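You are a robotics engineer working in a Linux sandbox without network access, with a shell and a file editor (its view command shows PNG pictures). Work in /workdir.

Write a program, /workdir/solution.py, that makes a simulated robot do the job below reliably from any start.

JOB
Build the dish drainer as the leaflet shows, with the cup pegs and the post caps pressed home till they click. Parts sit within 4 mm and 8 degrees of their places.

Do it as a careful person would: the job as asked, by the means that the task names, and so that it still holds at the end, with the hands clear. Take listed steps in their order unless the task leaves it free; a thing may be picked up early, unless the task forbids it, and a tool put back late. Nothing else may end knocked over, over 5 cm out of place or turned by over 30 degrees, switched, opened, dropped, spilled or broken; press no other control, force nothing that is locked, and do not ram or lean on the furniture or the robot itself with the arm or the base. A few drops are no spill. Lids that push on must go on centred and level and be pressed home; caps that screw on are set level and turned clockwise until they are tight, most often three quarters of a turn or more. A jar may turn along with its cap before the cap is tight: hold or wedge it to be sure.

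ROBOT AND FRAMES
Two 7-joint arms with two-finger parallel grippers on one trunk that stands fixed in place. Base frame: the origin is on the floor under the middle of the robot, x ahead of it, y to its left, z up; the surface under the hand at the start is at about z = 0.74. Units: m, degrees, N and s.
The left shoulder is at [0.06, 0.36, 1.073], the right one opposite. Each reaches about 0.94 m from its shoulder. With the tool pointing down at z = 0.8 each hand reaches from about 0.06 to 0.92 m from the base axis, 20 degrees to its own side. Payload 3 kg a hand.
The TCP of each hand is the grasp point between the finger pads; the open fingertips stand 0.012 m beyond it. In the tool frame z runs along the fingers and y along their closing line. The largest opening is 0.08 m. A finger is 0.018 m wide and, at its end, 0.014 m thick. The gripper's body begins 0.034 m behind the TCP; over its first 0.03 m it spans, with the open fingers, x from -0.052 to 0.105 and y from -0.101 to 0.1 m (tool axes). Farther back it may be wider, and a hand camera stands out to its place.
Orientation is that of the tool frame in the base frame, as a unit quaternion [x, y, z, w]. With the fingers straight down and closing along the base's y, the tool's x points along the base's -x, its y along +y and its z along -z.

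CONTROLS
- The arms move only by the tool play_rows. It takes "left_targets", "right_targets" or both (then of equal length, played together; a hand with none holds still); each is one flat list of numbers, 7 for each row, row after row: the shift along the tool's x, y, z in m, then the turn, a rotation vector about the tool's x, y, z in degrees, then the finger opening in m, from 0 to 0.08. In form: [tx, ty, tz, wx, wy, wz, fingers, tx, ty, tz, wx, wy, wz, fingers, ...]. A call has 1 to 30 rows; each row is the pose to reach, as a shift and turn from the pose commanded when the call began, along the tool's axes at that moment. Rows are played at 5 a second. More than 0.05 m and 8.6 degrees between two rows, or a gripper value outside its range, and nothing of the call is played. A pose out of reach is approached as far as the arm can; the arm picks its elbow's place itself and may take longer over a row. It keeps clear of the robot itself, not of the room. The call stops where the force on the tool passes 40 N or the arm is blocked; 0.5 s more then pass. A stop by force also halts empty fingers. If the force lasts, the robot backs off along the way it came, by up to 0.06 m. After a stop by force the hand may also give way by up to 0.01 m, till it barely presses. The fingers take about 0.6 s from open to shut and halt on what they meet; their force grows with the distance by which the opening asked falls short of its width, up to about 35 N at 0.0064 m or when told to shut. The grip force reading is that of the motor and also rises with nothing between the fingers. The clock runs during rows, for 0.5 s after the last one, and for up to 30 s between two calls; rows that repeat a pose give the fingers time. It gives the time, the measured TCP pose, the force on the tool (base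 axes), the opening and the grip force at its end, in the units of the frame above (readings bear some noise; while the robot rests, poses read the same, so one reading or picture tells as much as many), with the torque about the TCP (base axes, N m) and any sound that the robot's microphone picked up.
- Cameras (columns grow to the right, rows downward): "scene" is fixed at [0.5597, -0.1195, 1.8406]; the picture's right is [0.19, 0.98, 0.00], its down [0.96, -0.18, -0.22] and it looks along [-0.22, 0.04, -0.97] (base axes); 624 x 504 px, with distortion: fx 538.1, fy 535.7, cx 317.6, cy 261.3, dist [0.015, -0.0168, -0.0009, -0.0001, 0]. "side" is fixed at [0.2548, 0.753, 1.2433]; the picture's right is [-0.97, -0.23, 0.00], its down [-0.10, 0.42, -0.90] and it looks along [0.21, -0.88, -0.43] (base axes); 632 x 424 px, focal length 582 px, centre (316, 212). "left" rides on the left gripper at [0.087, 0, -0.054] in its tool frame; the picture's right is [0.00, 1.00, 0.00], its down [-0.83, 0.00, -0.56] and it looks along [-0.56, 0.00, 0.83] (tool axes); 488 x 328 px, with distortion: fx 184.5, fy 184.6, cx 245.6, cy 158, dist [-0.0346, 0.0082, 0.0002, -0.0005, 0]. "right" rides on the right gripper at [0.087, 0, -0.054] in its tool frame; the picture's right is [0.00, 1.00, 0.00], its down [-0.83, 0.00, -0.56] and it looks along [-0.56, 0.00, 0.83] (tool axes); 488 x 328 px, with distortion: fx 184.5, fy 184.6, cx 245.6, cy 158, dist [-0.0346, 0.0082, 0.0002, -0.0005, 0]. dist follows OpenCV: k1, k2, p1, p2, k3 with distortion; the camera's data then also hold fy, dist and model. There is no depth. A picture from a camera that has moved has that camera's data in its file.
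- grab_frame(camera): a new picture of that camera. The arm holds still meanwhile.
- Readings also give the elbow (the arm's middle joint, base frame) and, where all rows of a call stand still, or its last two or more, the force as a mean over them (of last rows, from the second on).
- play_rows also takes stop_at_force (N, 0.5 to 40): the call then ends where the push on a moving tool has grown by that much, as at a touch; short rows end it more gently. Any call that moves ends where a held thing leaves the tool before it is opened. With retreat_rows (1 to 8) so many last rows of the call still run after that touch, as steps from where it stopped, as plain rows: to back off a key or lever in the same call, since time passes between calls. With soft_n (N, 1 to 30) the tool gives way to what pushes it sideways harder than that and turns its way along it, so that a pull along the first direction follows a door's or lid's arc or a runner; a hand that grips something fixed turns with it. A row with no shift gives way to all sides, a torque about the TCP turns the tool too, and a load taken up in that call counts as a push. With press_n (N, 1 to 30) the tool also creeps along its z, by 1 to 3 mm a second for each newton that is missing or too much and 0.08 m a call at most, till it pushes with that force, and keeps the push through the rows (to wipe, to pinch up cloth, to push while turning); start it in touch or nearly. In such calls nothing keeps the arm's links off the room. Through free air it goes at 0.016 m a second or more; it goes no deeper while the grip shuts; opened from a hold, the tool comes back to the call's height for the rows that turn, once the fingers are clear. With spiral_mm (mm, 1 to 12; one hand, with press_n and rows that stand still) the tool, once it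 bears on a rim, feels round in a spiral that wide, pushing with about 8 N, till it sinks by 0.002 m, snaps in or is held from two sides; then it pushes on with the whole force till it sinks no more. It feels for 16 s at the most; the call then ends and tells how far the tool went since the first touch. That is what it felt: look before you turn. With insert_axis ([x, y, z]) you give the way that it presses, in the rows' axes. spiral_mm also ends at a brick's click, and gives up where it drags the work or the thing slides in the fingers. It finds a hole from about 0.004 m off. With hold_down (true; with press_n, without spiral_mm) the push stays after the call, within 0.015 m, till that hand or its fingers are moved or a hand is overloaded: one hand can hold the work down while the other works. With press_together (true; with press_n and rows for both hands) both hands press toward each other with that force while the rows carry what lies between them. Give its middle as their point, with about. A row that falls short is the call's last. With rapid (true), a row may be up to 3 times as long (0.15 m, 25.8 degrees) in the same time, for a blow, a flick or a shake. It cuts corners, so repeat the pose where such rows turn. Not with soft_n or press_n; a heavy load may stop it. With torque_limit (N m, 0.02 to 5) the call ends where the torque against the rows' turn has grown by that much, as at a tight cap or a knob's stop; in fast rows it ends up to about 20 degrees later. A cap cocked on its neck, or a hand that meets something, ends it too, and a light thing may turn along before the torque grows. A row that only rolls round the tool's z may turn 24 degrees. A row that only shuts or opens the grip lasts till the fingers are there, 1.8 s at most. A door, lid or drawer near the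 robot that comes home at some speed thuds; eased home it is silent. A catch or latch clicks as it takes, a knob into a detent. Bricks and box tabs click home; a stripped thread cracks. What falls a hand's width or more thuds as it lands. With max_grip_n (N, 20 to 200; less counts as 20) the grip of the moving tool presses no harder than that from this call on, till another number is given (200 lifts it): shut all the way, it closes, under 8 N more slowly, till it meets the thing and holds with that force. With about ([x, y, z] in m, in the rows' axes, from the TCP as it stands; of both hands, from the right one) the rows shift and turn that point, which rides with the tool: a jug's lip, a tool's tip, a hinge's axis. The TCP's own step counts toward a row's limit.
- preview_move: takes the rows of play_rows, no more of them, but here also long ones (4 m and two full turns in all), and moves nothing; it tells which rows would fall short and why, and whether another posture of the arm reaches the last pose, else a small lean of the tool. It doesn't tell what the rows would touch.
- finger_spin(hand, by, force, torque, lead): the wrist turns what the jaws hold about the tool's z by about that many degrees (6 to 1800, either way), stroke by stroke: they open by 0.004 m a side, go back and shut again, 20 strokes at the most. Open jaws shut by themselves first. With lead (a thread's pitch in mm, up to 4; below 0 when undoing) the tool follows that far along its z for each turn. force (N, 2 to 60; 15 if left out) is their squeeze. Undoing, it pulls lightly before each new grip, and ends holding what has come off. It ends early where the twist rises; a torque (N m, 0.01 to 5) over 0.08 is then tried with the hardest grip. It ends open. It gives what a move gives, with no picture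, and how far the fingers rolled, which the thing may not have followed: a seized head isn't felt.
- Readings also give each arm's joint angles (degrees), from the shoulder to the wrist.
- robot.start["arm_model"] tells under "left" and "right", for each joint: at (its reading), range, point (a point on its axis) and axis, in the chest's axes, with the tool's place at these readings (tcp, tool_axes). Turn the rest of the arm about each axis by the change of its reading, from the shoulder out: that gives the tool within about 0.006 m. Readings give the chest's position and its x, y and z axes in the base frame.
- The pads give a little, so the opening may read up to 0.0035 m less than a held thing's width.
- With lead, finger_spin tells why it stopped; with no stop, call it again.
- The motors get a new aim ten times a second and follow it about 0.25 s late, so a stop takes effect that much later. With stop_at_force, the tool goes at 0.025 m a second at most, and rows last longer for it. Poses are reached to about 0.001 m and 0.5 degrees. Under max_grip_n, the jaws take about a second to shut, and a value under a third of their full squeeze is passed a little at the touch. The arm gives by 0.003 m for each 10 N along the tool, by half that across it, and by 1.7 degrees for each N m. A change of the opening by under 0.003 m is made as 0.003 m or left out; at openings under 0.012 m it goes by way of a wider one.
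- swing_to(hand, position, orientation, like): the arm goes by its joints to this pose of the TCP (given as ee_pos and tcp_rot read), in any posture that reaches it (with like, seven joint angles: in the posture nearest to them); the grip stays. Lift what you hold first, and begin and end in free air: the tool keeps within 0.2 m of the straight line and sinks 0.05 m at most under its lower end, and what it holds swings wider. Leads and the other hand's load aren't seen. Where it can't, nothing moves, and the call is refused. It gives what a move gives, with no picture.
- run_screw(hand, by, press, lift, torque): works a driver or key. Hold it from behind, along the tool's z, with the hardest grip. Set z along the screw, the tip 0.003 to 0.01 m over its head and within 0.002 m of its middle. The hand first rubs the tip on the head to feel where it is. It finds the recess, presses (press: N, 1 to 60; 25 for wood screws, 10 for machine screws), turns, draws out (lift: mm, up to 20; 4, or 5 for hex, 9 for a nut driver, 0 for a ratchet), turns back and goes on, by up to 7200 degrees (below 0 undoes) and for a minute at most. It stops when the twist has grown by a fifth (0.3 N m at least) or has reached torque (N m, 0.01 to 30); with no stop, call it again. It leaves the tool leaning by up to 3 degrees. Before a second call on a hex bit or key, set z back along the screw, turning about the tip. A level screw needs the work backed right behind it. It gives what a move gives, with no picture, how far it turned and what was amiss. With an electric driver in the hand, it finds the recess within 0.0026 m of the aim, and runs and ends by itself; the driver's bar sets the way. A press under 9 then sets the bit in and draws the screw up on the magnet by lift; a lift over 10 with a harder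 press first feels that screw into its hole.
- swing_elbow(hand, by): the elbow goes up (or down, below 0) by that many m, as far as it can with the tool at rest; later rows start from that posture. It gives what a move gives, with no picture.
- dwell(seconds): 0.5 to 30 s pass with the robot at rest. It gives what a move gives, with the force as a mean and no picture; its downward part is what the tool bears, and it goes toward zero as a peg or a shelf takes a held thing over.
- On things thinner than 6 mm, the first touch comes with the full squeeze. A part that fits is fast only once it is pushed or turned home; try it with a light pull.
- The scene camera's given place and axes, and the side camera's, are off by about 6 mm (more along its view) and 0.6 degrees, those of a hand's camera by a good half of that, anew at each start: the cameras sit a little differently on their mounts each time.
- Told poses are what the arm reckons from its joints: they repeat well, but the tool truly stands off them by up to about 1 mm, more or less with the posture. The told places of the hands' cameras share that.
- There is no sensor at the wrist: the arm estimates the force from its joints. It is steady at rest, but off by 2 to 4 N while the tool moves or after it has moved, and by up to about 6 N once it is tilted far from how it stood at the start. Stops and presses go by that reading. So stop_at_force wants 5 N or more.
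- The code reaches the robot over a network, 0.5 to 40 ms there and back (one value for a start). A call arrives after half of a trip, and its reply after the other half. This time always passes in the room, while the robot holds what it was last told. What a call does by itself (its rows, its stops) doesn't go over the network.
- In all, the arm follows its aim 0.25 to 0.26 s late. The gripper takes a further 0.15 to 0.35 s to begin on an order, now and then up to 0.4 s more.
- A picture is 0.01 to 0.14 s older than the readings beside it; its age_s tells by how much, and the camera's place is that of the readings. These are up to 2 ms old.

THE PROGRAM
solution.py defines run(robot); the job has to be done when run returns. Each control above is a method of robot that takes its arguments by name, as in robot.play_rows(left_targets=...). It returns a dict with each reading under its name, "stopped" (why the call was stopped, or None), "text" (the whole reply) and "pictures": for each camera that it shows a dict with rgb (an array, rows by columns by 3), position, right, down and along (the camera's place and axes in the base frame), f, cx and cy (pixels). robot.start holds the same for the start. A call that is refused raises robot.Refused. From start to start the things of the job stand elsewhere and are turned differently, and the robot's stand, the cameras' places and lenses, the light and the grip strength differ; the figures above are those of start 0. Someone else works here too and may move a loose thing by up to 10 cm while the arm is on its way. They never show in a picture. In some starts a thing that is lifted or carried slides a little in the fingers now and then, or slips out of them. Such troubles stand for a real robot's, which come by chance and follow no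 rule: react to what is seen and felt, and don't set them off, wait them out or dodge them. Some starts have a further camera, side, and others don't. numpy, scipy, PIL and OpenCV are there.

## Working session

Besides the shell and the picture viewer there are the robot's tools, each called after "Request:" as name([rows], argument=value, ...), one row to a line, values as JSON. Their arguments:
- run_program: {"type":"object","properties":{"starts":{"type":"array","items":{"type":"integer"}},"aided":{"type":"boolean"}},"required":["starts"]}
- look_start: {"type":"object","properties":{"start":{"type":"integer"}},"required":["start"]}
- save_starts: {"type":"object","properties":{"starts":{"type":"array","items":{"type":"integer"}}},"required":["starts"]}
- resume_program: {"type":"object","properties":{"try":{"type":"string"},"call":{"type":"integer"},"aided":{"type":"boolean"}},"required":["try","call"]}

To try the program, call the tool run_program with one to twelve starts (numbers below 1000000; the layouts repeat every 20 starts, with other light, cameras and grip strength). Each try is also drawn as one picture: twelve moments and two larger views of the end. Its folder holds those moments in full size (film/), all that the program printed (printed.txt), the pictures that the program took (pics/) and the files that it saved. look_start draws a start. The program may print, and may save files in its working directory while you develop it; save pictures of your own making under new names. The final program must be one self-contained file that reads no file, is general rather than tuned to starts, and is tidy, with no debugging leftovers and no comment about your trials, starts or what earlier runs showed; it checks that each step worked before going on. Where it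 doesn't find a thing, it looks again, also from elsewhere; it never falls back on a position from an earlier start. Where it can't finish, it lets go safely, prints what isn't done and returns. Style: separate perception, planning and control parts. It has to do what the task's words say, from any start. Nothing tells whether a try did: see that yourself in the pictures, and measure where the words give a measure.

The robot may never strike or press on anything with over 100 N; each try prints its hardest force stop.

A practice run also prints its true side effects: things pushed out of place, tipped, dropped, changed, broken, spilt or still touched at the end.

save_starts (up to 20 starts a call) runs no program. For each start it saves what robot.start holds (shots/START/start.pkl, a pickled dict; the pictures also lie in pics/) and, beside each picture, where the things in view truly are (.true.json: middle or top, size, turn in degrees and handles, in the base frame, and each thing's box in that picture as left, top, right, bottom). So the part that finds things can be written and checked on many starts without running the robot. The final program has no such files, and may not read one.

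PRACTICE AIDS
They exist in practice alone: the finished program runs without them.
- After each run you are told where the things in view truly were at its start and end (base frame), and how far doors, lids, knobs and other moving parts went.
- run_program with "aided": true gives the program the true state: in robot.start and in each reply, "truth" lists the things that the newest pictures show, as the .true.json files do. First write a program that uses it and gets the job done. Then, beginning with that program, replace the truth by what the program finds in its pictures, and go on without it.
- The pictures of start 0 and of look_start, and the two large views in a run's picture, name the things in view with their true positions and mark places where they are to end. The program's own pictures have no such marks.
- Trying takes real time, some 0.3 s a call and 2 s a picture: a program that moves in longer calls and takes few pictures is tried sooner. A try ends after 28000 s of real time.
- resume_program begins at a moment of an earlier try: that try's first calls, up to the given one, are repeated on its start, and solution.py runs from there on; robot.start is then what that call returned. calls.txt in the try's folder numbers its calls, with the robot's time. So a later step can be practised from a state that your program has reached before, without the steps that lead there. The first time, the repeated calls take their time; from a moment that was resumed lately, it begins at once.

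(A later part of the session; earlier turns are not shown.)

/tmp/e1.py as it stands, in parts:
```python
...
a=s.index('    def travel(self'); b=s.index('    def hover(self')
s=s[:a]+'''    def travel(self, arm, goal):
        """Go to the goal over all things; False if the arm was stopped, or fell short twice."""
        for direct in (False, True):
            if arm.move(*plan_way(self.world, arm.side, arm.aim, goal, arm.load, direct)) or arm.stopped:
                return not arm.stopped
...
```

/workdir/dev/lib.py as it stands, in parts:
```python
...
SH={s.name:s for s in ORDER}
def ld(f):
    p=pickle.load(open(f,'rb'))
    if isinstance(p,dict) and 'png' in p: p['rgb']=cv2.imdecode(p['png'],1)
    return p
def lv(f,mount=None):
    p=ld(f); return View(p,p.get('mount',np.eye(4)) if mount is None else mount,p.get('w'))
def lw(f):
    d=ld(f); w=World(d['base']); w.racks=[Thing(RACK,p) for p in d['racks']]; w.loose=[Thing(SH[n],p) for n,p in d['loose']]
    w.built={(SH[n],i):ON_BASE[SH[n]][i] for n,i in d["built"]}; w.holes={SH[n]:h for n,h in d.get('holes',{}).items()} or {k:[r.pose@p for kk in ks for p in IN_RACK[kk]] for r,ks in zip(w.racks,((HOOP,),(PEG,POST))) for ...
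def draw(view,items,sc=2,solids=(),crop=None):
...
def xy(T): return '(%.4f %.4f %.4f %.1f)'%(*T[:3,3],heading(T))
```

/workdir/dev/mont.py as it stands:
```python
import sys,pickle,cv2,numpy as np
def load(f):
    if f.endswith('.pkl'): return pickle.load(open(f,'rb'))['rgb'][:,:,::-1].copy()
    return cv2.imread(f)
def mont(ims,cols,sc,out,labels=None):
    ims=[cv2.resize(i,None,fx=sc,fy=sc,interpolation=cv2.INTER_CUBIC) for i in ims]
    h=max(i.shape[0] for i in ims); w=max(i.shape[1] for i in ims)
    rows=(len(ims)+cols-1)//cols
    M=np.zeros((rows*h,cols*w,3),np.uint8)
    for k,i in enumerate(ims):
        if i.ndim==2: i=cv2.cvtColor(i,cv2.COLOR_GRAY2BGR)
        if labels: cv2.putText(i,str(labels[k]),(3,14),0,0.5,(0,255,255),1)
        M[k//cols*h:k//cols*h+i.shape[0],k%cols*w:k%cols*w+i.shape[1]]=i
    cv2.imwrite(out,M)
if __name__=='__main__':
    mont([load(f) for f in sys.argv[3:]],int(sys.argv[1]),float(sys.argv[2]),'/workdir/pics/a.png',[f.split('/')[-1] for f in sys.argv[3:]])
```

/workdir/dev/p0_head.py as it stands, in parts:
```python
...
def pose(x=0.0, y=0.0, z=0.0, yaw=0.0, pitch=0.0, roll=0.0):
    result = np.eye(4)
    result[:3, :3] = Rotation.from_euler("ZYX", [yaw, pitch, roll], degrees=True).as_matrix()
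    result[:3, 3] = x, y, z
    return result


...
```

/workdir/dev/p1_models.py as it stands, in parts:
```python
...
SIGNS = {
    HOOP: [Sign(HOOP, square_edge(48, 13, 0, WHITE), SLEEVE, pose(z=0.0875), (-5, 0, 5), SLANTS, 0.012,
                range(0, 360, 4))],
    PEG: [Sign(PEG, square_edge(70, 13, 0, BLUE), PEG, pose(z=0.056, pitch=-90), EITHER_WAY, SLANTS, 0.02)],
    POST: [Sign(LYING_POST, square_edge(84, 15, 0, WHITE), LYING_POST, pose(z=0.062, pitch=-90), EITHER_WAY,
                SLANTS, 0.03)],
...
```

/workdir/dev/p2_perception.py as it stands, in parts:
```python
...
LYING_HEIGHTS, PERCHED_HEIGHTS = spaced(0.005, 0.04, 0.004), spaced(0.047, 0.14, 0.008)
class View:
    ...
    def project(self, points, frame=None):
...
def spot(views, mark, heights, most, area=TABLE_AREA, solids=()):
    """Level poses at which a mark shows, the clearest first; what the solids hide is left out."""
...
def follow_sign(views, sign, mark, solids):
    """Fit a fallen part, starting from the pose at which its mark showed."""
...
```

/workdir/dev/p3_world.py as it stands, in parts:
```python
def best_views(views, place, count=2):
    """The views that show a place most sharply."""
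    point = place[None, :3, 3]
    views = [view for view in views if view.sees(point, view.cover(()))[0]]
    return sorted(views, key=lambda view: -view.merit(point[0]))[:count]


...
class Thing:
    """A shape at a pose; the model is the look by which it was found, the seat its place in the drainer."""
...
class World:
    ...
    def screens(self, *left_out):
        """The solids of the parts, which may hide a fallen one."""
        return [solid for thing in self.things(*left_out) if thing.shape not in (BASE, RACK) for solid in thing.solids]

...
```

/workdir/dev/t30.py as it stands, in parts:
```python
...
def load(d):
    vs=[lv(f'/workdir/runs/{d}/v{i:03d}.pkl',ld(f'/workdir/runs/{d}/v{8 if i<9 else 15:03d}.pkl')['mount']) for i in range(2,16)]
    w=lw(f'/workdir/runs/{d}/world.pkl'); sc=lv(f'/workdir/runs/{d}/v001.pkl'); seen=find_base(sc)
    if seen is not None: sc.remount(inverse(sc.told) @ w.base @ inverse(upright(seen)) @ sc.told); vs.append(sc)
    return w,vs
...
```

```bash
cd /workdir/dev; sed -n 1,300p p6_*.py
```

```text
# ---------------------------------------------------------------------------
# The job
# ---------------------------------------------------------------------------

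MOST_STEPS = 90


class Job:
    def __init__(self, robot):
        self.robot, self.world = robot, None
        self.arms = {side: Arm(robot, side) for side in SIDES}
        self.barred, self.missed = [], []

    # -- getting about

    def park(self, arm):
        """Bring a hand out of the way; a level one first goes forward, round its own shoulder."""
        goal, sign = parking(arm.side), SIDES[arm.side]
        if apart(arm.tool, goal) < 0.02 and not arm.twisted:
            return
        if tilt(arm.aim @ DOWN) > 70:
            self.hover(arm, shifted(arm.aim, 0.08, 0.1 * sign))
            self.travel(arm, aimed(0.5, 0.4 * sign, 1.08, -60 * sign))
        if not self.travel(arm, goal) or arm.twisted:
            arm.move(at_height(arm.aim, max(arm.aim[2, 3], goal[2, 3])))
            arm.swing_to_parking()
        arm.raise_elbow()

    def travel(self, arm, goal):
        """Go to the goal over all things; False if the arm was stopped, or fell short twice."""
        for direct in (False, True):
            if arm.move(*plan_way(self.world, arm.side, arm.aim, goal, arm.load, direct)) or arm.stopped:
                return not arm.stopped
            arm.raise_elbow()
        return False

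    def hover(self, arm, goal):
        """Travel to the goal, or to as far over it as the things under it ask."""
        return self.travel(arm, over_all(self.world, goal, arm.load))

    def take_over(self, side):
        """The arm of this side, with the other one out of its way."""
        for arm in self.arms.values():
            if arm.side != side or arm.twisted:
                self.park(arm)
        self.arms[side].raise_elbow()
        return self.arms[side]

    def view_from(self, arm, *place):
        return self.view_at(arm, over_all(self.world, viewpoint(arm.side, *place)))

    def view_at(self, arm, tool):
        goal = within_reach(arm.side, tool)
        if not self.travel(arm, goal) and apart(arm.tool, goal) > 0.05:
            self.park(arm)
            self.travel(arm, goal)
        return arm.look()

    def scene_view(self):
        for arm in self.arms.values():
            self.park(arm)
        reply = self.robot.grab_frame(camera="scene")
        keep(reply, "scene", None)  # DEBUG
        return View(reply["pictures"]["scene"], links=[link for arm in self.arms.values() for link in arm.links()])

    # -- finding things

    def locate_base(self, scene):
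        """The base's rough pose, from the scene camera or else from the hands."""
        base = find_base(scene)
        for side, y in (("right", -0.15), ("left", 0.05), ("right", -0.4), ("left", 0.3)):
            if base is None:
                base = find_base(self.view_from(self.take_over(side), 0.48, y, 0.41, 0, 20))
        if base is None:
            raise Trouble("the drainer's base was not found")
        return at_height(upright(base), TABLE)

    def calibrate(self, arm, base):
        """Find the camera's seat from views of the base; gives these views and the base's pose."""
        sign = SIDES[arm.side]
        for shift in (0, 0.02, -0.02):
            x, y = base[0, 3], base[1, 3] + shift
            views = [self.view_from(arm, x - 0.05, y + 0.03 * sign, 0.40, 0, 25)]
            found = find_base(views[0])
            if found is not None:
                base = at_height(upright(found), TABLE)
            x, y = base[0, 3], base[1, 3] + shift
            views += [self.view_from(arm, x + dx, y + dy * sign, height, yaw * sign) for dx, dy, height, yaw in
                      ((-0.045, -0.07, 0.23, 55), (-0.06, 0.03, 0.17, 0), (-0.07, -0.03, 0.23, 0), (0, 0.09, 0.23, -90))]
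            result = calibrate(views, base)
            if result:
                arm.mount = result[0]
                note('calibrated', arm.side, difference(np.eye(4), result[0]), result[1])  # DEBUG
                return views, result[1]
        raise Trouble(f"the {arm.side} hand's camera could not be calibrated")

    def side_views(self, arm, base, places):
        x, y = base[:2, 3]
        return [self.view_from(arm, x + dx, y + dy * SIDES[arm.side], 0.41, 0, pitch) for dx, dy, pitch in places]

    def survey(self):
        for arm in self.arms.values():
            arm.opening = 0.0
            arm.move(at_height(arm.aim, 1.08))
        scene = self.scene_view()
        base, views = self.locate_base(scene), []
        for side in SIDES:
            arm = self.take_over(side)
            close, base = self.calibrate(arm, base)
            views += close + self.side_views(arm, base, ((-0.04, 0.30, 25), (0.06, 0.47, 5)))
        seen = find_base(scene)
        if seen is not None and apart(seen, base) < 0.03:
            scene.remount(inverse(scene.told) @ base @ inverse(upright(seen)) @ scene.told)
            views.append(scene)
        self.world = World(base)
        self.world.survey(views)
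        for support, places in ((0.65, ((-0.12, 0.18, 25), (0.1, 0.28, 15))), (0.58, ((-0.1, 0.5, 25), (0, 0.1, 10)))):
            if self.world.missing():
                for side in SIDES:
                    views += self.side_views(self.take_over(side), base, places)
                self.world.survey(views, support)
        dump('world', self.world)  # DEBUG

    def look_round(self, point, height, spread):
        """Views of a point from several sides, by the arm that is nearer to it."""
        arm = self.take_over(min(SIDES, key=lambda side: np.linalg.norm((point - shoulder(side))[:2])))
        arm.opening = 0.0
        return [self.view_at(arm, tool) for tool in plan_views(self.world, arm.side, point, height, spread)]

    def examine(self, part):
        """The part as close views show it, or None if they show none."""
        height = part.middle[2] - TABLE + (0.26 if part.shape is RAIL else 0.16)
        views = self.look_round(part.middle, height, 0.12 if part.shape is RAIL else 0.06)
        if self.world.on_base(pose(*part.middle), 0.03):
            self.track_base(views, 0.015, part.solids)
        self.world.refresh(views, part.middle)
        strays = self.world.find_stray(views, part.shape, part.middle, 0.05, 0.006)
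        return strays[0] if strays else None

    def hunt(self, shape, point):
        """Search for a part: round a point, then all over the table, and then all again from nearer."""
        world = self.world
        for height, step, area in ((0.33, 0.3, (0.42, 0.5, -0.52, 0.5)), (0.25, 0.22, (0.37, 0.6, -0.6, 0.52))):
            zones = table_grid(step, TABLE, area).reshape(-1, 3)
            zones = sorted(zones[world.on_table(zones)], key=lambda zone: np.linalg.norm(zone - point))
            for zone in [point, *zones]:
                note('HUNT', shape.name, zone)  # DEBUG
                dump('d%03d' % _N[0], world)  # DEBUG
                views = self.look_round(zone, height, 0.4 * step)
                world.refresh(views, zone)
                for guess in world.find_stray(views, shape, zone, 0.8 * step, 0.02)[:3]:
                    if part := self.examine(guess):
                        note('FOUND', shape.name, part.middle, round(tilt(part.pose)), debug_truth(part))  # DEBUG
                        world.take_in(part)
                        return
            if _CFG.get('most'): break  # DEBUG
        raise Stuck(f"no further {shape.name} was found that the hands can get at")

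    def track_base(self, views, radius, carried=()):
        """Refine the base's pose on these views; False if they don't show it where it was."""
        world = self.world
        guess = at_height(world.base, TABLE + 0.0005)
        found = fit(views, BASE, guess, freed(BASE), world.solids() + list(carried), radius)
        note(' base', found)  # DEBUG
        if found.support > 0.55 and found.count > 100:
            world.base = found.pose
        return found.support > 0.55

    def refind_base(self, arm):
        x, y = self.world.base[:2, 3]
        for dx, dy in ((-0.05, 0), (-0.1, 0.1), (-0.1, -0.1)):
            view = self.view_from(arm, x + dx, y + dy, 0.40, 0, 25)
            base = find_base(view, 0.4)
            if base is not None:
                self.world.base = upright(base)
                if self.track_base([view], 0.008):
                    return
        raise Trouble("the drainer's base is lost")

    # -- taking

    def measure(self, arm, plan, giver):
        """Look at the part from two heights, and end just over it; gives its pose as the hand faces it."""
        part, shape = plan.part, plan.part.shape
        racked = shape in IN_RACK
        model, solids = shape.sunk(0.015) if racked else part.model, self.world.solids(part)
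        spread, variants = freed(shape) + (0, 0, 0, 2, 0.3, 0) * np.array(racked), leanings(shape)
        place = upright(part.pose) @ pose(yaw=plan.take.turn)
        if giver:
            pads = inverse(place) @ giver.tool
            spread = freed(shape) + (0, 0, 0.002, 3, 3, 0)
            variants = [pads @ pose(pitch=swing) @ inverse(pads) for swing in spaced(-12, 12, 2)]
        top = place[2, 3] + shape.height
        over = at_height(place @ plan.grip, max(top + 0.15, TABLE + 0.21))
        views = []
        if shape is RAIL or giver:
            aside = place[:3, 1] if shape is RAIL else over[:3, 1]
            self.travel(arm, within_reach(arm.side, shifted(over, *(0.11 * aside))))
            views.append(arm.look())
        if not self.travel(arm, over):
            self.bar(arm, place @ plan.grip)
        views.insert(0, arm.look())
        first = fit(views, model, place, spread, solids, 0.025 if shape is RAIL else 0.012, variants)
        note(' high', first, difference(upright(first.pose), first.pose)[3:5])  # DEBUG
        if first.support < 0.5:
            self.lose(part)
        if not arm.creep(at_height(gripping(first.pose, plan.grip), top + 0.035)):
            self.bar(arm, place @ plan.grip)
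        low = arm.look()
        second = fit([low], model, first.pose, None, solids, 0.003)
        both = fit([low] + views, model, first.pose, spread, solids)
        note(' low', second, both, difference(upright(both.pose), both.pose)[3:5])  # DEBUG
        if min(second.support, both.support) < 0.45:
            self.lose(part)
        part.pose = both.pose @ pose(yaw=-plan.take.turn)
        return both.pose

    def bar(self, arm, tool):
        self.barred.append((arm.side, tool))
        raise Trouble("the hand did not get to its place")

    def lose(self, part):
        if part not in self.world.loose:
            raise Trouble(f"a {part.shape.name} could not be handed over")
        self.world.loose.remove(part)
        raise Missed(part.shape, part.middle)

    def take(self, arm, plan, giver=None):
        """Grip a standing part and draw it clear of its place, or of the giver's fingers."""
        part, shape = plan.part, plan.part.shape
        arm.opening = plan.take.opening
        place = self.measure(arm, plan, giver)
        goal = gripping(place, plan.grip)
        arm.move(at_height(goal, arm.aim[2, 3]))
        if not arm.close_in(goal, 0.004):
            self.bar(arm, goal)
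        if not arm.grip(HANDLING[shape].width):
            self.lose(part)
        if giver:
            giver.release(giver.width + 0.016)
            giver.move(giver.aim @ pose(z=-0.06), step=0.01)
        else:
            self.world.loose.remove(part)
        view = arm.look()
        arm.load = Thing(shape, settled(inverse(view.tool) @ place, plan.grip))
        arm.origin = arm.aim if shape in IN_RACK and not giver else None
        debug_arm_drop(arm, plan.part, giver)  # DEBUG
        debug_hold(view, shape, arm.load.pose, 'grip')  # DEBUG
        arm.lift(0.03, step=0.015)

    def refit(self, part, views):
        found = fit_fallen(views, part.model, part.pose, self.world.screens(part))
        note(' lying', found, (found.pose - part.pose)[:3, 3] * 1e3, debug_truth(Thing(part.shape, found.pose)))  # DEBUG
        if found.support < 0.4 and found.count > 40:
            self.lose(part)
        part.pose = found.pose
        part.rest_on_table()

    def pick_up(self, arm, grasp):
        """Grip a part that lies anyhow, and lift it clear; should that fail, another grasp is tried next."""
        part, views = grasp.part, []

        def ready(rise=0.0, aside=0.0):
            return shifted(part.pose @ grasp.grip @ pose(0, aside, -0.03), z=rise)

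        arm.opening = grasp.opening
        self.barred.append((arm.side, part.pose @ grasp.grip))
        for aside in (0.04, -0.04):
            self.hover(arm, ready(0.1, aside))
            views.append(arm.look())
        self.refit(part, views)
        if not (self.hover(arm, ready(0.1)) and arm.creep(ready())):
            raise Trouble("the hand did not get to its place")
        self.refit(part, [arm.look()] + views)
        goal = part.pose @ grasp.grip
        arm.move(ready(), step=0.005)
        if not (arm.close_in(goal, 0.0025) and arm.grip(grasp.width)):
            arm.move(ready(), step=0.005)
            self.lose(part)
        self.world.loose.remove(part)
        arm.load = Thing(part.shape, inverse(arm.tool) @ skewing(arm.tool, grasp.skew) @ part.pose)
        arm.look()  # DEBUG
        if not arm.move(shifted(arm.aim, z=0.05), step=0.005, stop_at_force=12):
            arm.move(goal, step=0.005, stop_at_force=7)
            arm.release(grasp.opening)
            raise Missed(part.shape, part.middle)

    def check_hold(self, arm, view):
        """The held part's pose in the tool frame, as it is now."""
        shape, held = arm.load.shape, arm.load.pose
        handling = HANDLING[shape]
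        debug_hold(view, shape, held, 'hold')  # DEBUG
        if shape is POST and arm.width < handling.width - 0.005:
            found = fit_held(view, shape, held, 0.015, 0.036)
        elif handling.swing or handling.slide:
            found = fit_held(view, shape, held, -0.003, handling.slide)
        else:
            return held
```

```bash
cd /workdir/dev; sed -n 301,600p p6_*.py; cat p7_*.py
```

```text
        note('   hold', round(arm.width, 4), difference(held @ pose(z=handling.height), found.pose @ pose(z=handling.height)) * [1e3, 1e3, 1e3, 1, 1, 1], round(found.support, 2))  # DEBUG
        return found.pose if found.support > 0.45 else held

    # -- putting

    def line_up(self, arm, plan, index):
        """Bring the held part to just over its place; gives the tool's pose that would seat it."""
        shape, world = plan.part.shape, self.world
        entry, held, views = HANDLING[shape].entry, arm.load.pose, []

        def goal(rise):
            return shifted(world.slot(shape, index) @ pose(yaw=plan.put.turn) @ inverse(held), z=rise)

        if not self.hover(arm, goal(entry + 0.04)):
            self.bar(arm, goal(0))
        for radius in (0.008, 0):
            views.insert(0, arm.look())
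            held = self.check_hold(arm, views[0])
            if shape is not RAIL and not self.track_base(views, radius, Thing(shape, arm.tool @ held).solids):
                self.refind_base(arm)
                return None
            arm.creep(goal(entry + 0.02) if radius else at_height(goal(0), arm.aim[2, 3]))
        return goal(0)

    def seat(self, arm, plan, index, feel):
        """Try once to bring the held part home."""
        shape = plan.part.shape
        handling, clicks = HANDLING[shape], arm.clicks
        seated = self.line_up(arm, plan, index)
        if seated is None:
            return False
        home = seated[2, 3]
        arm.push(home - 0.012, 10 if handling.margin else 20)
        if feel and arm.tool[2, 3] > home + handling.entry / 2:
            arm.feel_round()
            arm.push(home - 0.012, 10 if handling.margin else 20)
        note(' seated', round((arm.tool[2, 3] - home) * 1e3, 1), arm.clicks - clicks, (arm.tool[:2, 3] - seated[:2, 3]) * 1e3)  # DEBUG
        if handling.margin is None:
            if arm.clicks == clicks and arm.tool[2, 3] < home + handling.entry / 2:
                if apart(arm.tool, seated) < 0.003:
                    arm.push(home - 0.02, 33)
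                if arm.clicks == clicks and arm.tool[2, 3] < home + 0.001:
                    arm.origin = None
                    raise Trouble(f"a {shape.name} has turned in the fingers")
            return arm.clicks > clicks
        view = arm.look()
        error = difference(self.world.slot(shape, index) @ pose(yaw=plan.put.turn),
                           view.tool @ self.check_hold(arm, view))
        note(' error', error * [1e3, 1e3, 1e3, 1, 1, 1])  # DEBUG
        return error[2] < handling.margin and np.linalg.norm(error[:2]) < 0.005

    def put(self, arm, plan, index):
        shape = plan.part.shape
        for attempt in range(4):
            if self.seat(arm, plan, index, attempt > 0):
                arm.release(plan.put.opening)
                arm.lift(shape.height - HANDLING[shape].height + 0.04)
                self.inspect(arm, shape, index)
                self.barred.clear()
                return
            arm.lift(0.04, step=0.01)
        raise Trouble(f"a {shape.name} does not go home")

    def inspect(self, arm, shape, index):
        """Measure how the fitted part sits, against the base in the same pictures."""
        world, solids = self.world, self.world.solids()
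        views = [arm.look()]
        arm.lift(0.09)
        views.append(arm.look())
        if shape is not RAIL:
            self.track_base(views, 0)
        slot = world.slot(shape, index)
        model = shape.sunk(0.019) if shape in IN_RACK else shape
        found = fit(views, model, slot, SEATED, solids, 0.002, leanings(shape), 0.01)
        error = difference(slot @ pose(z=shape.height / 2), found.pose @ pose(z=shape.height / 2))  # DEBUG
        note(' check', found, error * [1e3, 1e3, 1e3, 1, 1, 1])  # DEBUG
        if HANDLING[shape].margin and not (found.support > 0.45 and sits_at(shape, found.pose, slot)):
            raise Missed(shape, slot[:3, 3])
        world.fitted(shape, index, found.pose)

    def set_down(self, arm, goal, opening, into_holes):
        """Lower the load till it rests, let go and rise clear of it."""
        height, rest = arm.load.shape.height, goal[2, 3]
        there = self.hover(arm, shifted(goal, z=0.05)) and arm.creep(shifted(goal, z=0.03))
        if there:
            arm.push(rest - 0.002, 6)
            if into_holes and arm.tool[2, 3] > rest + 0.006:
                arm.feel_round()
                arm.push(rest - 0.002, 6)
        if not there or arm.tool[2, 3] > rest + (0.006 if into_holes else 0.03):
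            arm.origin = None
            self.bar(arm, goal)
        arm.release(opening)
        arm.look()  # DEBUG
        arm.lift(height + 0.03, step=0.015)

    def lay_down(self, arm):
        """Let go of the load in its rack or else at a free place, where it is to be looked for again."""
        load, goal = arm.load, arm.origin
        if goal is None:
            goal = plan_laying_down(self.world, arm.side, load, arm.width, self.barred)
        if goal is None:
            raise Trouble(f"there is no room to lay a {load.shape.name} down")
        note('LAY', load.shape.name, goal, tool_angles(arm.side, goal), round(tilt(goal @ load.pose)))  # DEBUG
        self.set_down(arm, goal, arm.width + 0.016, goal is arm.origin)
        self.missed.append((load.shape, carry(goal, load.middle)))

    # -- the steps

    def set_aside(self, plan, place):
        note('ASIDE', plan.part.shape.name, 0, plan.side, plan.part.pose, place, plan.take, plan.put)  # DEBUG
        arm, part = self.take_over(plan.side), plan.part
        if part.seat in self.world.built:
            del self.world.built[part.seat]
            self.world.loose.append(part)
        self.take(arm, plan)
        goal = place @ pose(yaw=plan.put.turn) @ inverse(arm.load.pose)
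        self.set_down(arm, goal, plan.put.opening, part.shape in IN_RACK)
        self.world.loose.append(Thing(part.shape, place))

    def check_base(self, arm):
        x, y = self.world.base[:2, 3]
        if not self.track_base([self.view_from(arm, x - 0.05, y + dy, 0.27) for dy in (-0.06, 0.06)], 0.008):
            self.refind_base(arm)

    def install(self, plan, index):
        note('INSTALL', plan.part.shape.name, index, plan.side, round(plan.cost, 1), plan.part.pose, 'lean', round(tool_angles('left', plan.grip)[1]), plan.take, plan.put)  # DEBUG
        arm = self.take_over(plan.side)
        if plan.part.shape is RAIL:
            self.check_base(arm)
        self.take(arm, plan)
        self.put(arm, plan, index)

    def hand_over(self, giver, index):
        """Hold the load upright for the other hand, which takes it from above and fits it."""
        world, shape, taker = self.world, giver.load.shape, self.arms[OTHER[giver.side]]
        goal = offer(giver.side, inverse(giver.load.pose))
        self.hover(giver, aimed(0.38, 0.08 * SIDES[giver.side], goal[2, 3], tool_angles(giver.side, goal)[0]))
        giver.raise_elbow()
        if not self.hover(giver, goal):
            raise Trouble(f"a {shape.name} could not be handed over")
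        note('OFFER', giver.side, np.round(giver.joints))  # DEBUG
        world.hands = [Thing(hand_shape(giver.width, 0.008), giver.tool)]
        part = Thing(shape, giver.tool @ giver.load.pose)
        plan = plan_move(world, [part], world.slot(shape, index), self.barred, [taker.side])
        if plan is None:
            raise Trouble(f"a {shape.name} could not be handed over")
        note('INSTALL', shape.name, index, plan.side, round(plan.cost, 1), plan.part.pose, 'lean', round(tool_angles('left', plan.grip)[1]), plan.take, plan.put)  # DEBUG
        if shape is RAIL:
            self.check_base(taker)
        self.take(taker, plan, giver)
        world.hands = []
        taker.lift(0.05)
        self.park(giver)
        self.put(taker, plan, index)

    def nudge(self, part, stroke):
        """Shift a part with the shut fingertips; it is then looked for again."""
        note('NUDGE', part.shape.name, stroke.side, stroke.start, tool_angles(stroke.side, stroke.start), stroke.shift * 100, stroke.on_top)  # DEBUG
        arm, start = self.take_over(stroke.side), stroke.start
        arm.opening = 0.0
        self.barred.append((arm.side, start))
        if self.hover(arm, shifted(start, z=0.08)) and arm.creep(shifted(start, z=0.02)):
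            arm.push(start[2, 3] - 0.005 * stroke.on_top, 6)
            arm.look()  # DEBUG
            down, end = arm.tool[2, 3] < start[2, 3] + 0.004, shifted(arm.aim, *stroke.shift)
            if down and stroke.on_top:
                arm.bear_down([arm.aim] * 4 + path(arm.side, [arm.aim, end], 0.01) + [end], 7)
            elif down:
                arm.move(end, step=0.005, stop_at_force=10)
            arm.look()  # DEBUG
            arm.lift(0.04, step=0.01)
        self.world.loose.remove(part)
        raise Missed(part.shape, part.middle + stroke.shift / 2)

    def retrieve(self, part, index):
        """Get at a part that lies badly, and fit it if its place is given; or clear the way for that.

        Built parts are taken out of the way only if nothing else helps.
        """
        world = self.world
        target = None if index is None else world.slot(part.shape, index)
        grasp, move = plan_unblocking(world, part, target, self.barred)
        lies_flat = part.fallen or part.shape in (RAIL, CAP)
        if grasp is None and lies_flat and (stroke := plan_nudge(world, part, self.barred)):
            self.nudge(part, stroke)
        if grasp is None:
            grasp, move = plan_unblocking(world.loosened(), part, target, self.barred)
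        if grasp is None and self.barred:
            self.barred.clear()
            return
        if grasp is None:
            part.hopeless = True
            note('HOPELESS', part.shape.name, part.middle)  # DEBUG
            if _CFG.get('most'): raise Stuck('hopeless')  # DEBUG
            raise Missed(part.shape, part.middle)
        note('RESCUE', part.shape.name, index, grasp.side, round(grasp.cost, 1), grasp.handed, 'skew', grasp.skew, [b.shape.name for b in grasp.blockers], grasp.grip[:3, 3] * 1e3, tool_angles(grasp.side, part.pose @ grasp.grip), grasp.opening)  # DEBUG
        if move:
            part.trapped = True
            self.set_aside(*move)
            return
        arm = self.take_over(grasp.side)
        self.pick_up(arm, grasp)
        if grasp.handed:
            self.hand_over(arm, index)
        else:
            self.lay_down(arm)

    def step(self, shape):
        """Do the next thing toward fitting a part of this shape."""
        world = self.world
        index = world.open_slots(shape)[0]
        parts = [part for part in world.parts(shape) if world.on_base(part.pose)] or world.parts(shape)
        target = world.slot(shape, index)
        if self.missed:
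            self.hunt(*self.missed.pop())
        elif strays := world.strays(shape):
            self.retrieve(strays[0], index if strays[0].shape is shape else None)
        elif not parts:
            self.hunt(shape, world.base[:3, 3])
        elif move := plan_clearing(world):
            self.set_aside(*move)
        elif plan := plan_move(world, parts, target, self.barred):
            self.install(plan, index)
        elif move := plan_relay(world, parts[0], target):
            self.set_aside(*move)
        else:
            self.retrieve(parts[0], index)

    def withdraw(self):
        """Bring both hands clear, and empty; a hand without a load goes first."""
        for arm in sorted(self.arms.values(), key=lambda arm: (arm.load is not None, tilt(arm.aim @ DOWN))):
            for _ in range(4):
                try:
                    if arm.load:
                        self.lay_down(arm)
                    self.park(arm)
                    break
                except Trouble as trouble:
                    self.record(trouble)
            if self.world:
                self.world.hands = []

    def record(self, trouble):
        note('TROUBLE', trouble)  # DEBUG
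        if isinstance(trouble, Missed):
            self.missed.append((trouble.shape, trouble.point))

    def undone(self):
        """How many parts of each shape are still to be fitted, in the leaflet's order."""
        counts = {shape: len(self.world.open_slots(shape) if self.world else ON_BASE[shape]) for shape in ORDER}
        return {shape: count for shape, count in counts.items() if count}

    def build(self):
        self.survey()
        for _ in range(MOST_STEPS):
            if not self.undone():
                return
            try:
                self.step(next(iter(self.undone())))
            except Trouble as trouble:
                self.record(trouble)
                self.withdraw()
        raise Stuck("too many steps went wrong")


def run(robot):
    job = Job(robot)
    try:
        job.build()
    except (Trouble, Stuck) as reason:
        print(f"Gave up: {reason}.")
        print("Not fitted:", ", ".join(f"{count} x {shape.name}" for shape, count in job.undone().items()))
    job.withdraw()


import pickle, time  # DEBUG
_LAST = {}  # DEBUG
_CFG = dict()  # DEBUG
_N = [0]  # DEBUG
def _fmt(a):  # DEBUG
    if isinstance(a, Fit): return '%s|%.2f,%d' % (_fmt(a.pose), a.support, a.count)  # DEBUG
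    if isinstance(a, Stand): return '[%.1f t%d o%.0f]' % (a.cost, a.turn, a.opening * 1e3)  # DEBUG
    if isinstance(a, np.ndarray) and a.shape == (4, 4): return '(%.4f %.4f %.4f %.1f)' % (*a[:3, 3], heading(a))  # DEBUG
    if isinstance(a, np.ndarray): return '[' + ' '.join('%.3g' % round(x, 4 if np.abs(a).max() < .1 else 2) for x in a.ravel()) + ']'  # DEBUG
    if isinstance(a, list): return '[' + ' '.join(map(_fmt, a)) + ']'  # DEBUG
    return str(a)  # DEBUG
def note(*a):  # DEBUG
    line = '%03d ' % _N[0] + ' '.join(map(_fmt, a))  # DEBUG
    if globals().get('_OFFLINE'): print(line)  # DEBUG
    else: open('log.txt', 'a').write(line + '\n')  # DEBUG
def keep(reply, cam, arm):  # DEBUG
    _N[0] += 1; picture = reply['pictures'][cam]  # DEBUG
    p = {k: v for k, v in picture.items() if k != 'rgb'}; p['png'] = cv2.imencode('.png', picture['rgb'])[1]  # DEBUG
    p['truth'] = reply.get('truth'); _LAST['truth'] = _LAST.get('truth', [])[-4:] + [p['truth'] or []]; p['time'] = _LAST.get('time')  # DEBUG
    if arm: p.update(w=arm.width, mount=arm.mount, side=arm.side)  # DEBUG
    pickle.dump(p, open('v%03d.pkl' % _N[0], 'wb'))  # DEBUG
def dump(name, w):  # DEBUG
    pickle.dump(dict(base=w.base, racks=[r.pose for r in w.racks], loose=[(p.shape.name, p.pose) for p in w.loose], built=[(s.name, i) for (s, i), p in w.built.items() if p[2, 3] > 0], holes={s.name: h for s, h in w.holes.items()}, table=w.table, bench=w.bench, clutter=w.clutter, leaflet=w.leaflet), open(name + '.pkl', 'wb'))  # DEBUG
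def debug_hold(view, shape, held, tag):  # DEBUG
    pickle.dump((shape.name, held, tag), open('h%03d.pkl' % _N[0], 'wb'))  # DEBUG
_RNG = []  # DEBUG
def debug_arm_drop(arm, part, giver):  # DEBUG
    shape = part.shape; _LAST['part'] = part  # DEBUG
    if not _RNG: _RNG.append(np.random.default_rng(int(abs(arm.robot.start['pictures']['scene']['position'][0]) * 1e4) + _CFG.get('seed', 0)))  # DEBUG
    arm.fuse = None  # DEBUG
    if not giver and _RNG[0].random() < _CFG.get(shape.name.split()[1], 0) and _LAST.get('n', 0) < _CFG.get('most', 99) and _N[0] > 25: arm.fuse = _RNG[0].uniform(0.06, _CFG.get('far', 0.6))  # DEBUG
def debug_drop(arm, poses, options):  # DEBUG
    if not arm.load or getattr(arm, 'fuse', None) is None: return  # DEBUG
    last = arm.aim  # DEBUG
    for k, p in enumerate(poses):  # DEBUG
        arm.fuse -= np.linalg.norm(p[:3, 3] - last[:3, 3]); last = p  # DEBUG
        if arm.fuse < 0 or (options and k == 4):  # DEBUG
            rows = np.array(list(arm.rows(poses[:k + 3]).values())[0]).reshape(-1, 7); rows[k:, 6] = arm.width + 0.012  # DEBUG
            arm.read(arm.robot.play_rows(**{arm.side + '_targets': rows.ravel().tolist()}))  # DEBUG
            shape, arm.aim, arm.load, arm.fuse, arm.origin = arm.load.shape, arm.tool, None, None, None; _LAST['n'] = _LAST.get('n', 0) + 1  # DEBUG
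            note('INJECT', p); raise Missed(shape, arm.tool[:3, 3])  # DEBUG
def debug_truth(part):  # DEBUG
    ts = [t for ts in _LAST.get('truth', []) for t in ts if t['name'] == part.shape.name]  # DEBUG
    t = min(ts, key=lambda t: np.linalg.norm(part.middle - t['centre']), default=None)  # DEBUG
    return t and 'true %s %s' % (_fmt((part.middle - t['centre']) * 1e3), t.get('tilt'))  # DEBUG
```

```bash
cd /workdir; tail -50 runs/029_start17/log.txt | cut -c1-200; cat dev/t29.py; cat dev/t31.py; cat dev/t32.py; cat dev/lib.py
```

```text
244    push 0.8718 (0.5816 -0.3318 0.8839 -113.4) [-0.8 1.1 1.4]
244  seated 0.1 1 [1.41 0.31]
246  base (0.5092 -0.1624 0.7409 -3.5)|0.86,404
246  check (0.5811 -0.3317 0.8698 -3.5)|0.91,138 [0.5 0.18 -0.06 0.93 -0.9 0.03]
246 INSTALL post cap 1 right 1.0 (0.3658 0.1366 0.7400 0.0) lean 0 [0.0 t20 o37] [0.7 t70 o37]
246    elbow right 0.005 [-36 -1 38 128 1 53 -64]
247  high (0.3650 0.1349 0.7403 20.0)|1.00,69 [-0 0]
248  low (0.3654 0.1354 0.7403 20.0)|0.99,69 (0.3649 0.1351 0.7409 20.0)|1.00,138 [0 -0]
248  grip 0.022 [-1 0.9 0.8]
249   route [0.37 0.14 0.36 -0.18 0.42 -0.32] [0.86 0.88 0.88 0.87 0.87 0.87 0.89 0.92 0.92 0.93 0.94]
250  base (0.5084 -0.1616 0.7405 -3.5)|0.92,184
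251  base (0.5084 -0.1616 0.7405 -3.4)|0.96,356
251    ! right [heard: snap] stopped in row 17 (right hand): F (0.4170 -0.3202 0.8844 -113.6) [-0.1 0.4 0.4]
251    push 0.8721 (0.4170 -0.3202 0.8844 -113.6) [-0.1 0.4 0.4]
251  seated 0.3 1 [0.44 0.71]
253  base (0.5083 -0.1614 0.7406 -3.4)|0.88,424
253  check (0.4163 -0.3200 0.8694 -3.7)|0.84,138 [-0.06 0.96 -0.22 0.18 -0.11 -0.22]
253 INSTALL post cap 2 right 1.2 (0.3420 0.2060 0.7400 0.0) lean 0 [0.0 t20 o37] [0.6 t70 o37]
253 SWING right (0.3805 -0.6802 1.0789 179.9) [-143 54 114 131 -48 83 -7]
253    elbow right 0.001 [-46 -17 1 135 0 61 -45]
253    elbow right 0.001 [-46 -17 1 135 0 61 -45]
254  high (0.3446 0.2050 0.7412 20.0)|1.00,69 [-0 0]
255  low (0.3444 0.2056 0.7412 20.0)|0.88,69 (0.3445 0.2055 0.7411 20.0)|0.92,138 [-0 0]
255  grip 0.0216 [-0.2 1 0.8]
256   route [0.34 0.21 0.6 -0] [0.8 0.8 0.81 0.86 0.88 0.88 0.93 0.94]
256    ! right [heard: thud]  (0.5995 -0.0025 0.9355 -113.4) [-1.6 1.1 -0.4]
256 INJECT (0.5813 0.0134 0.9316 -116.8)
256 TROUBLE a post cap has gone astray
256    elbow right 0.057 [-77 -20 30 135 11 62 -54]
256 HUNT post cap [0.6 -0 0.94]
256    elbow right 0.057 [-77 -20 30 135 11 62 -54]
261    stray post cap [0.58 -0.01 0.76] 178 0.89 227 True True
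261    stray post cap [0.67 -0.05 0.77] 96 0.8 300 True True
261    stray post cap [0.58 -0.01 0.76] 179 0.72 200 False True
261    stray post cap [0.83 -0.06 0.76] 74 0.69 171 True True
261    stray post cap [0.83 -0.06 0.77] 115 0.56 174 False True
261    elbow right 0.043 [-71 -18 25 135 8 62 -52]
261    elbow right 0.043 [-71 -18 25 135 8 62 -52]
266  base (0.5096 -0.1620 0.7401 -3.4)|0.79,1012
266    stray post cap [0.62 -0.08 0.83] 72 0.62 235 True True
266    stray post cap [0.62 -0.08 0.83] 96 0.6 143 True True
266    elbow right -0.136 [-24 35 58 118 -34 52 54]
266    raised right -0.026 [16 20 16 120 -4 45 34] [-0.31 0.7 0.07 -275 -220 14.2]
271    stray post cap [0.67 -0.02 0.78] 73 0.78 289 True True
271    stray post cap [0.64 -0.11 0.74] 80 0.65 187 True False
271    stray post cap [0.61 -0.08 0.8] 109 0.62 149 True True
271    stray post cap [0.64 -0.08 0.75] 111 0.58 262 True True
271 FOUND post cap [0.67 -0.02 0.78] 73 true [250 297 -98.2] 0
271 HOPELESS post cap [0.67 -0.02 0.78]
271    elbow right -0.042 [-20 -19 -23 136 -8 62 -38]
from lib import *
d=sys.argv[1]; sh=SH[sys.argv[2]]; n=int(sys.argv[3]); c=np.array([*map(float,sys.argv[4].split(',')),0])
old=[lv(f'/workdir/runs/{d}/v{i:03d}.pkl',ld(f'/workdir/runs/{d}/v{8 if i<9 else 15:03d}.pkl')['mount']) for i in range(2,16)]
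views=[lv(f'/workdir/runs/{d}/v{i:03d}.pkl') for i in range(n+1,n+6)]
w=lw(sorted(f for f in glob.glob(f'/workdir/runs/{d}/d[0-9]*.pkl') if int(f[-7:-4])<=n)[-1]); w.first_views=old
for v in views: print(v.eye)
s=w.find_stray(views,sh,c,.05,.05)
p=s[0]; print(p.middle,tilt(p.pose),p.points[:,2].min())
ims=[]
for v in views:
    x,y=np.clip(v.project(p.middle).astype(int),(60,50),(428,278))
    ims.append(draw(v,[(p.model,p.pose)],4,w.screens(),(x-60,x+60,y-50,y+50)))
ims.append(ims[0]*0)
cv2.imwrite('/workdir/pics/a.png',np.vstack([np.hstack(ims[:3]),np.hstack(ims[3:])]))
from lib import *
from t30 import load
d=sys.argv[1]; sh=SH[sys.argv[2]]; c=np.array([*map(float,sys.argv[3].split(',')),0])
_,old=load(d)
for n in map(int,sys.argv[4:]):
    views=[lv(f'/workdir/runs/{d}/v{i:03d}.pkl') for i in range(n+1,n+6)]
    w=lw(sorted(f for f in glob.glob(f'/workdir/runs/{d}/d[0-9]*.pkl') if int(f[-7:-4])<=n)[-1]); w.first_views=old
    sign=SIGNS[sh][0]; area=np.repeat(c[:2],2)+np.array([-1,1,-1,1])*.07
    import lib; lib._LAST['v']=1
    for hs in (LYING_HEIGHTS,PERCHED_HEIGHTS):
      for mark in spot(views,sign.mark,hs,3,area,w.screens()):
        f=follow_sign(best_views(views,mark,4),sign,mark,w.screens())
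        b=fit(best_views(w.first_views,f.pose,4),sign.model,f.pose,SEATED)
        print(n,xy(mark),xy(f.pose),round(tilt(f.pose)),round(f.support,2),f.count,'before',round(b.support,2))
    for m in (CAP,restyled(CAP,round_edge(8.7,18,ANY),Contour(CAP.solids[0],ANY,step=1.5))):
        f=fit_fallen(views,m,fit(views,m,pose(c[0],c[1],.758),radius=.01).pose,[]); b=fit(best_views(w.first_views,f.pose,4),m,f.pose,SEATED); print('  direct',xy(f.pose),round(tilt(f.pose)),round(f.support,2),f.count,round(b.support,2))
from lib import *
for d,n,name in (('026_start7',202,'corner post'),('026_start16',205,'cup peg'),('025_start14',999,'side rail')):
    w=lw(sorted(f for f in glob.glob(f'/workdir/runs/{d}/d[0-9]*.pkl') if int(f[-7:-4])<=n)[-1])
    part=[p for p in w.loose if p.shape.name==name and (p.fallen or p.pose[0,3]>.5 and name=='side rail')][-1]
    print(d,part.middle,xy(w.base))
    t=time.time(); g=plan_unblocking(w,part,None,[]); print(g[0] and g[0].cost,round(time.time()-t,1))
    t=time.time(); s=plan_nudge(w,part,[]); print(s and (round(s.cost,1),s.side,xy(s.start),tool_angles(s.side,s.start),s.shift,s.on_top),round(time.time()-t,1))
import pickle,glob,sys,time
exec(''.join(open(f).read() for f in sorted(glob.glob('/workdir/dev/p[0-9]_*.py'))))
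_OFFLINE=True
from mont import mont
np.set_printoptions(precision=4,suppress=True,linewidth=200)
SH={s.name:s for s in ORDER}
def ld(f):
    p=pickle.load(open(f,'rb'))
    if isinstance(p,dict) and 'png' in p: p['rgb']=cv2.imdecode(p['png'],1)
    return p
def lv(f,mount=None):
    p=ld(f); return View(p,p.get('mount',np.eye(4)) if mount is None else mount,p.get('w'))
def lw(f):
    d=ld(f); w=World(d['base']); w.racks=[Thing(RACK,p) for p in d['racks']]; w.loose=[Thing(SH[n],p) for n,p in d['loose']]
    w.built={(SH[n],i):ON_BASE[SH[n]][i] for n,i in d["built"]}; w.holes={SH[n]:h for n,h in d.get('holes',{}).items()} or {k:[r.pose@p for kk in ks for p in IN_RACK[kk]] for r,ks in zip(w.racks,((HOOP,),(PEG,POST))) for k in ks}; w.table=d['table']; w.bench=d.get('bench',w.table); w.clutter=d['clutter']; w.leaflet=d.get('leaflet',w.leaflet); return w
def draw(view,items,sc=2,solids=(),crop=None):
    im=cv2.resize(np.clip(view.rgb,0,255).astype(np.uint8)[:,:,::-1],None,fx=sc,fy=sc,interpolation=cv2.INTER_CUBIC)
    cov=view.cover(solids)
    for sh,pl in items:
        e,px,n=view.visible_edges(sh,pl,cov)
        if len(px)==0: continue
        off,cl=trace(view,px,n,e.cue,1.25)
        for p,o,c in zip(px,off,cl):
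            q=(p+.5)*sc-.5
            cv2.circle(im,(int(round(q[0]*8)),int(round(q[1]*8))),8 if sc>2 else 4,(0,255,0) if c and abs(o)<.8 else (0,0,255),-1,cv2.LINE_AA,3)
    if crop: im=im[crop[2]*sc:crop[3]*sc,crop[0]*sc:crop[1]*sc]
    return im
def xy(T): return '(%.4f %.4f %.4f %.1f)'%(*T[:3,3],heading(T))
```

```bash
cd /workdir; grep -n -E "INJECT|HUNT|FOUND|stray corner|RESCUE|HOPELESS|NUDGE" runs/029_start0/log.txt | tail -30 | cut -c1-200; echo; grep -n -E "INJECT|HUNT|FOUND|RESCUE|HOPELESS|NUDGE|ASIDE" runs/029_start12/log.txt | tail -12 | cut -c1-200; echo;  grep -n -E "INJECT|HUNT|FOUND|RESCUE|HOPELESS|NUDGE|ASIDE" runs/029_start18/log.txt | tail -12 | cut -c1-200; ls runs/029_start0/d*.pkl runs/029_start12/d*.pkl runs/029_start17/d*.pkl runs/029_start18/d*.pkl; df -h /workdir | tail -1
```

```text
316:192 FOUND corner post [0.35 -0.01 0.75] 91 true [-1.24 -0.69 0.58] 90
317:192 NUDGE corner post left (0.3497 0.0742 0.7560 -180.0) [0.0102 -0 -0] [0 -2.3 -0] False
323:194 HUNT corner post [0.35 -0.02 0.75]
325:199    stray corner post [0.35 -0.03 0.75] 91 0.82 685 True True
326:199    stray corner post [0.35 -0.03 0.75] 90 0.81 684 False True
327:199    stray corner post [0.35 -0.03 0.75] 92 0.79 686 False True
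329:204    stray corner post [0.35 -0.03 0.75] 91 0.75 683 True True
330:204    stray corner post [0.35 -0.03 0.75] 91 0.74 681 False True
331:204    stray corner post [0.35 -0.03 0.75] 91 0.74 681 False True
332:204 FOUND corner post [0.35 -0.03 0.75] 91 true [-1.32 0.46 0.44] 90
333:204 NUDGE corner post left (0.3483 0.0554 0.7561 -179.7) [0.29 -0 -0] [0.01 -2.3 -0] False
339:206 HUNT corner post [0.35 -0.04 0.75]
341:211    stray corner post [0.35 -0.05 0.75] 90 0.72 684 True True
342:211    stray corner post [0.35 -0.05 0.75] 91 0.71 686 False True
343:211    stray corner post [0.35 -0.05 0.75] 93 0.69 686 False True
344:211    stray corner post [0.64 -0.22 0.77] 94 0.51 352 True False
346:216    stray corner post [0.35 -0.05 0.75] 92 0.79 684 True True
347:216    stray corner post [0.35 -0.05 0.75] 92 0.78 684 False True
348:216    stray corner post [0.35 -0.05 0.75] 91 0.74 685 False True
349:216 FOUND corner post [0.35 -0.05 0.75] 92 true [-1.37 -1.22 0.95] 90
350:216 RESCUE corner post 1 left 17.5 True skew 15 [side rail] [-5.8 -0.36 40.5] [-74.8 -13.4 -0] 0.036191351927614905
358:221 RESCUE corner post 1 left 7.5 True skew 15 [] [-5.8 -0.36 40.5] [-74.8 -13.4 -0] 0.036191351927614905
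413:250 INJECT (0.4291 0.0819 0.9061 165.5)
417:250 HUNT corner post [0.42 0.06 0.91]
419:255    stray corner post [0.35 0.01 0.75] 100 0.5 652 True False
420:255 HUNT corner post [0.42 0.08 0.74]
422:260 HUNT corner post [0.42 -0.22 0.74]
425:265    stray corner post [0.35 0.01 0.75] 100 0.52 647 True False
426:265 HUNT corner post [0.42 0.38 0.74]
429:270 HUNT corner post [0.42 -0.52 0.74]

19:015 ASIDE side rail 0 left (0.3557 -0.2027 0.7400 -1.0) (0.3507 -0.2027 0.7400 -1.0) [0.8 t180 o33] [0.8 t180 o33]
121:064 INJECT (0.4703 -0.1596 0.8552 -169.6)
124:064 HUNT cup peg [0.47 -0.16 0.85]
132:074 FOUND cup peg [0.51 -0.16 0.76] 92 true [48.2 -338 -31.9] 0
133:074 HOPELESS cup peg [0.51 -0.16 0.76]

233:142 FOUND cup peg [0.41 0.3 0.75] 92 true [0.54 0.27 1.43] 92
234:142 RESCUE cup peg 3 right 1.4 True skew 0 [] [-6 0 30] [45.5 2.26 -0] 0.027000000000000003
244:145 HUNT cup peg [0.41 0.3 0.75]
251:155 FOUND cup peg [0.46 0.36 0.75] 92 true [0.28 0.56 1.97] 92
252:155 RESCUE cup peg 3 left 1.0 True skew 0 [] [-3 0 38] [30 2.29 0] 0.027000000000000003
300:178 INJECT (0.4629 -0.2784 0.8677 172.9)
303:178 HUNT cutlery pot [0.5 -0.25 0.89]
311:188 FOUND cutlery pot [0.46 -0.28 0.79] 0 true [-0.45 -0.76 0] 0
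366:215 INJECT (0.6920 0.1109 0.9137 165.6)
369:215 HUNT corner post [0.69 0.11 0.91]
376:225 FOUND corner post [0.74 0.08 0.75] 92 true [1.09 0.77 1.01] 90
377:225 HOPELESS corner post [0.74 0.08 0.75]
runs/029_start0/d057.pkl
runs/029_start0/d069.pkl
runs/029_start0/d081.pkl
runs/029_start0/d093.pkl
runs/029_start0/d105.pkl
runs/029_start0/d119.pkl
runs/029_start0/d182.pkl
runs/029_start0/d194.pkl
runs/029_start0/d206.pkl
runs/029_start0/d250.pkl
runs/029_start0/d255.pkl
runs/029_start0/d260.pkl
runs/029_start0/d265.pkl
runs/029_start0/d270.pkl
runs/029_start12/d064.pkl
runs/029_start17/d048.pkl
runs/029_start17/d082.pkl
runs/029_start17/d127.pkl
runs/029_start17/d141.pkl
runs/029_start17/d188.pkl
runs/029_start17/d205.pkl
runs/029_start17/d229.pkl
runs/029_start17/d256.pkl
runs/029_start18/d039.pkl
runs/029_start18/d073.pkl
runs/029_start18/d112.pkl
runs/029_start18/d132.pkl
runs/029_start18/d145.pkl
runs/029_start18/d178.pkl
runs/029_start18/d215.pkl
/dev/vda        252G  5.7G   76G   8% /
```

```bash
cd /workdir/dev; cat > t33.py <<'E'
from lib import *
from t30 import load
d=sys.argv[1]; sh=SH[sys.argv[2]]; c=np.array([*map(float,sys.argv[3].split(',')),0]); n=int(sys.argv[4])
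_,old=load(d)
views=[lv(f'/workdir/runs/{d}/v{i:03d}.pkl') for i in range(n+1,n+6)]
w=lw(sorted(f for f in glob.glob(f'/workdir/runs/{d}/d[0-9]*.pkl') if int(f[-7:-4])<=n)[-1]); w.first_views=old
for i in range(n+1,n+6):
    for t in ld(f'/workdir/runs/{d}/v{i:03d}.pkl')['truth']:
        if t['name']==sh.name and np.linalg.norm(np.array(t['centre'][:2])-c[:2])<.1: print(t)
sign=SIGNS[sh][0]; area=np.repeat(c[:2],2)+np.array([-1,1,-1,1])*.12
best=None
for hs in (LYING_HEIGHTS,PERCHED_HEIGHTS):
  for mark in spot(views,sign.mark,hs,4,area,w.screens()):
    f=follow_sign(best_views(views,mark,4),sign,mark,w.screens())
    print(xy(mark),Thing(sh,f.pose).middle,f.pose[:3,2],round(f.support,2),f.count)
    if best is None or f.support>best.support: best=f
ims=[]; p=Thing(sh,best.pose,sign.model)
for v in views:
    x,y=np.clip(v.project(p.middle).astype(int),(60,50),(428,278))
    ims.append(draw(v,[(p.model,p.pose)],4,w.screens(),(x-60,x+60,y-50,y+50)))
ims.append(ims[0]*0)
cv2.imwrite('/workdir/pics/a.png',np.vstack([np.hstack(ims[:3]),np.hstack(ims[3:])]))
E
python3 t33.py 029_start0 'corner post' .35,.01 250
```

```text
{'name': 'corner post', 'centre': [0.353, 0.012, 0.754], 'size': [0.016, 0.016, 0.13], 'yaw': -76.0, 'tilt': 99, 'foot_top_z': [0.735, 0.773]}
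{'name': 'corner post', 'centre': [0.353, 0.012, 0.754], 'size': [0.016, 0.016, 0.13], 'yaw': -76.0, 'tilt': 99, 'foot_top_z': [0.735, 0.773]}
{'name': 'corner post', 'centre': [0.353, 0.012, 0.754], 'size': [0.016, 0.016, 0.13], 'yaw': -76.0, 'tilt': 99, 'foot_top_z': [0.735, 0.773]}
{'name': 'corner post', 'centre': [0.353, 0.012, 0.754], 'size': [0.016, 0.016, 0.13], 'yaw': -76.0, 'tilt': 99, 'foot_top_z': [0.735, 0.773]}
{'name': 'corner post', 'centre': [0.353, 0.012, 0.754], 'size': [0.016, 0.016, 0.13], 'yaw': -76.0, 'tilt': 99, 'foot_top_z': [0.735, 0.773]}
(0.3540 0.0120 0.7567 12.2) [0.3525 0.0108 0.7531] [-0.9598 -0.2173 -0.1776] 0.5 652
(0.2420 0.0300 0.7800 89.7) [0.2426 0.0388 0.7917] [-0.051  -0.658  -0.7513] 0.29 262
(0.2420 0.0560 0.7800 -90.0) [0.2425 0.0605 0.788 ] [-0.0325 -0.5145 -0.8569] 0.31 243
(0.4060 -0.0380 0.7606 89.7) [ 0.4056 -0.0374  0.7602] [-0.0787 -0.9928 -0.0898] 0.36 678
(0.2500 0.0500 0.8722 89.7) [0.2483 0.0557 0.8627] [-0.0677 -0.5731 -0.8166] 0.31 245
(0.4200 -0.0640 0.8800 -86.5) [ 0.4218 -0.0821  0.8559] [ 0.0856 -0.6446 -0.7597] 0.3 325
(0.2540 -0.0680 0.8800 82.6) [ 0.2481 -0.0895  0.855 ] [-0.0689 -0.5018 -0.8622] 0.42 155
(0.3600 -0.0720 0.8722 89.7) [ 0.3613 -0.0519  0.87  ] [ 0.0526  0.9961 -0.071 ] 0.18 659
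```

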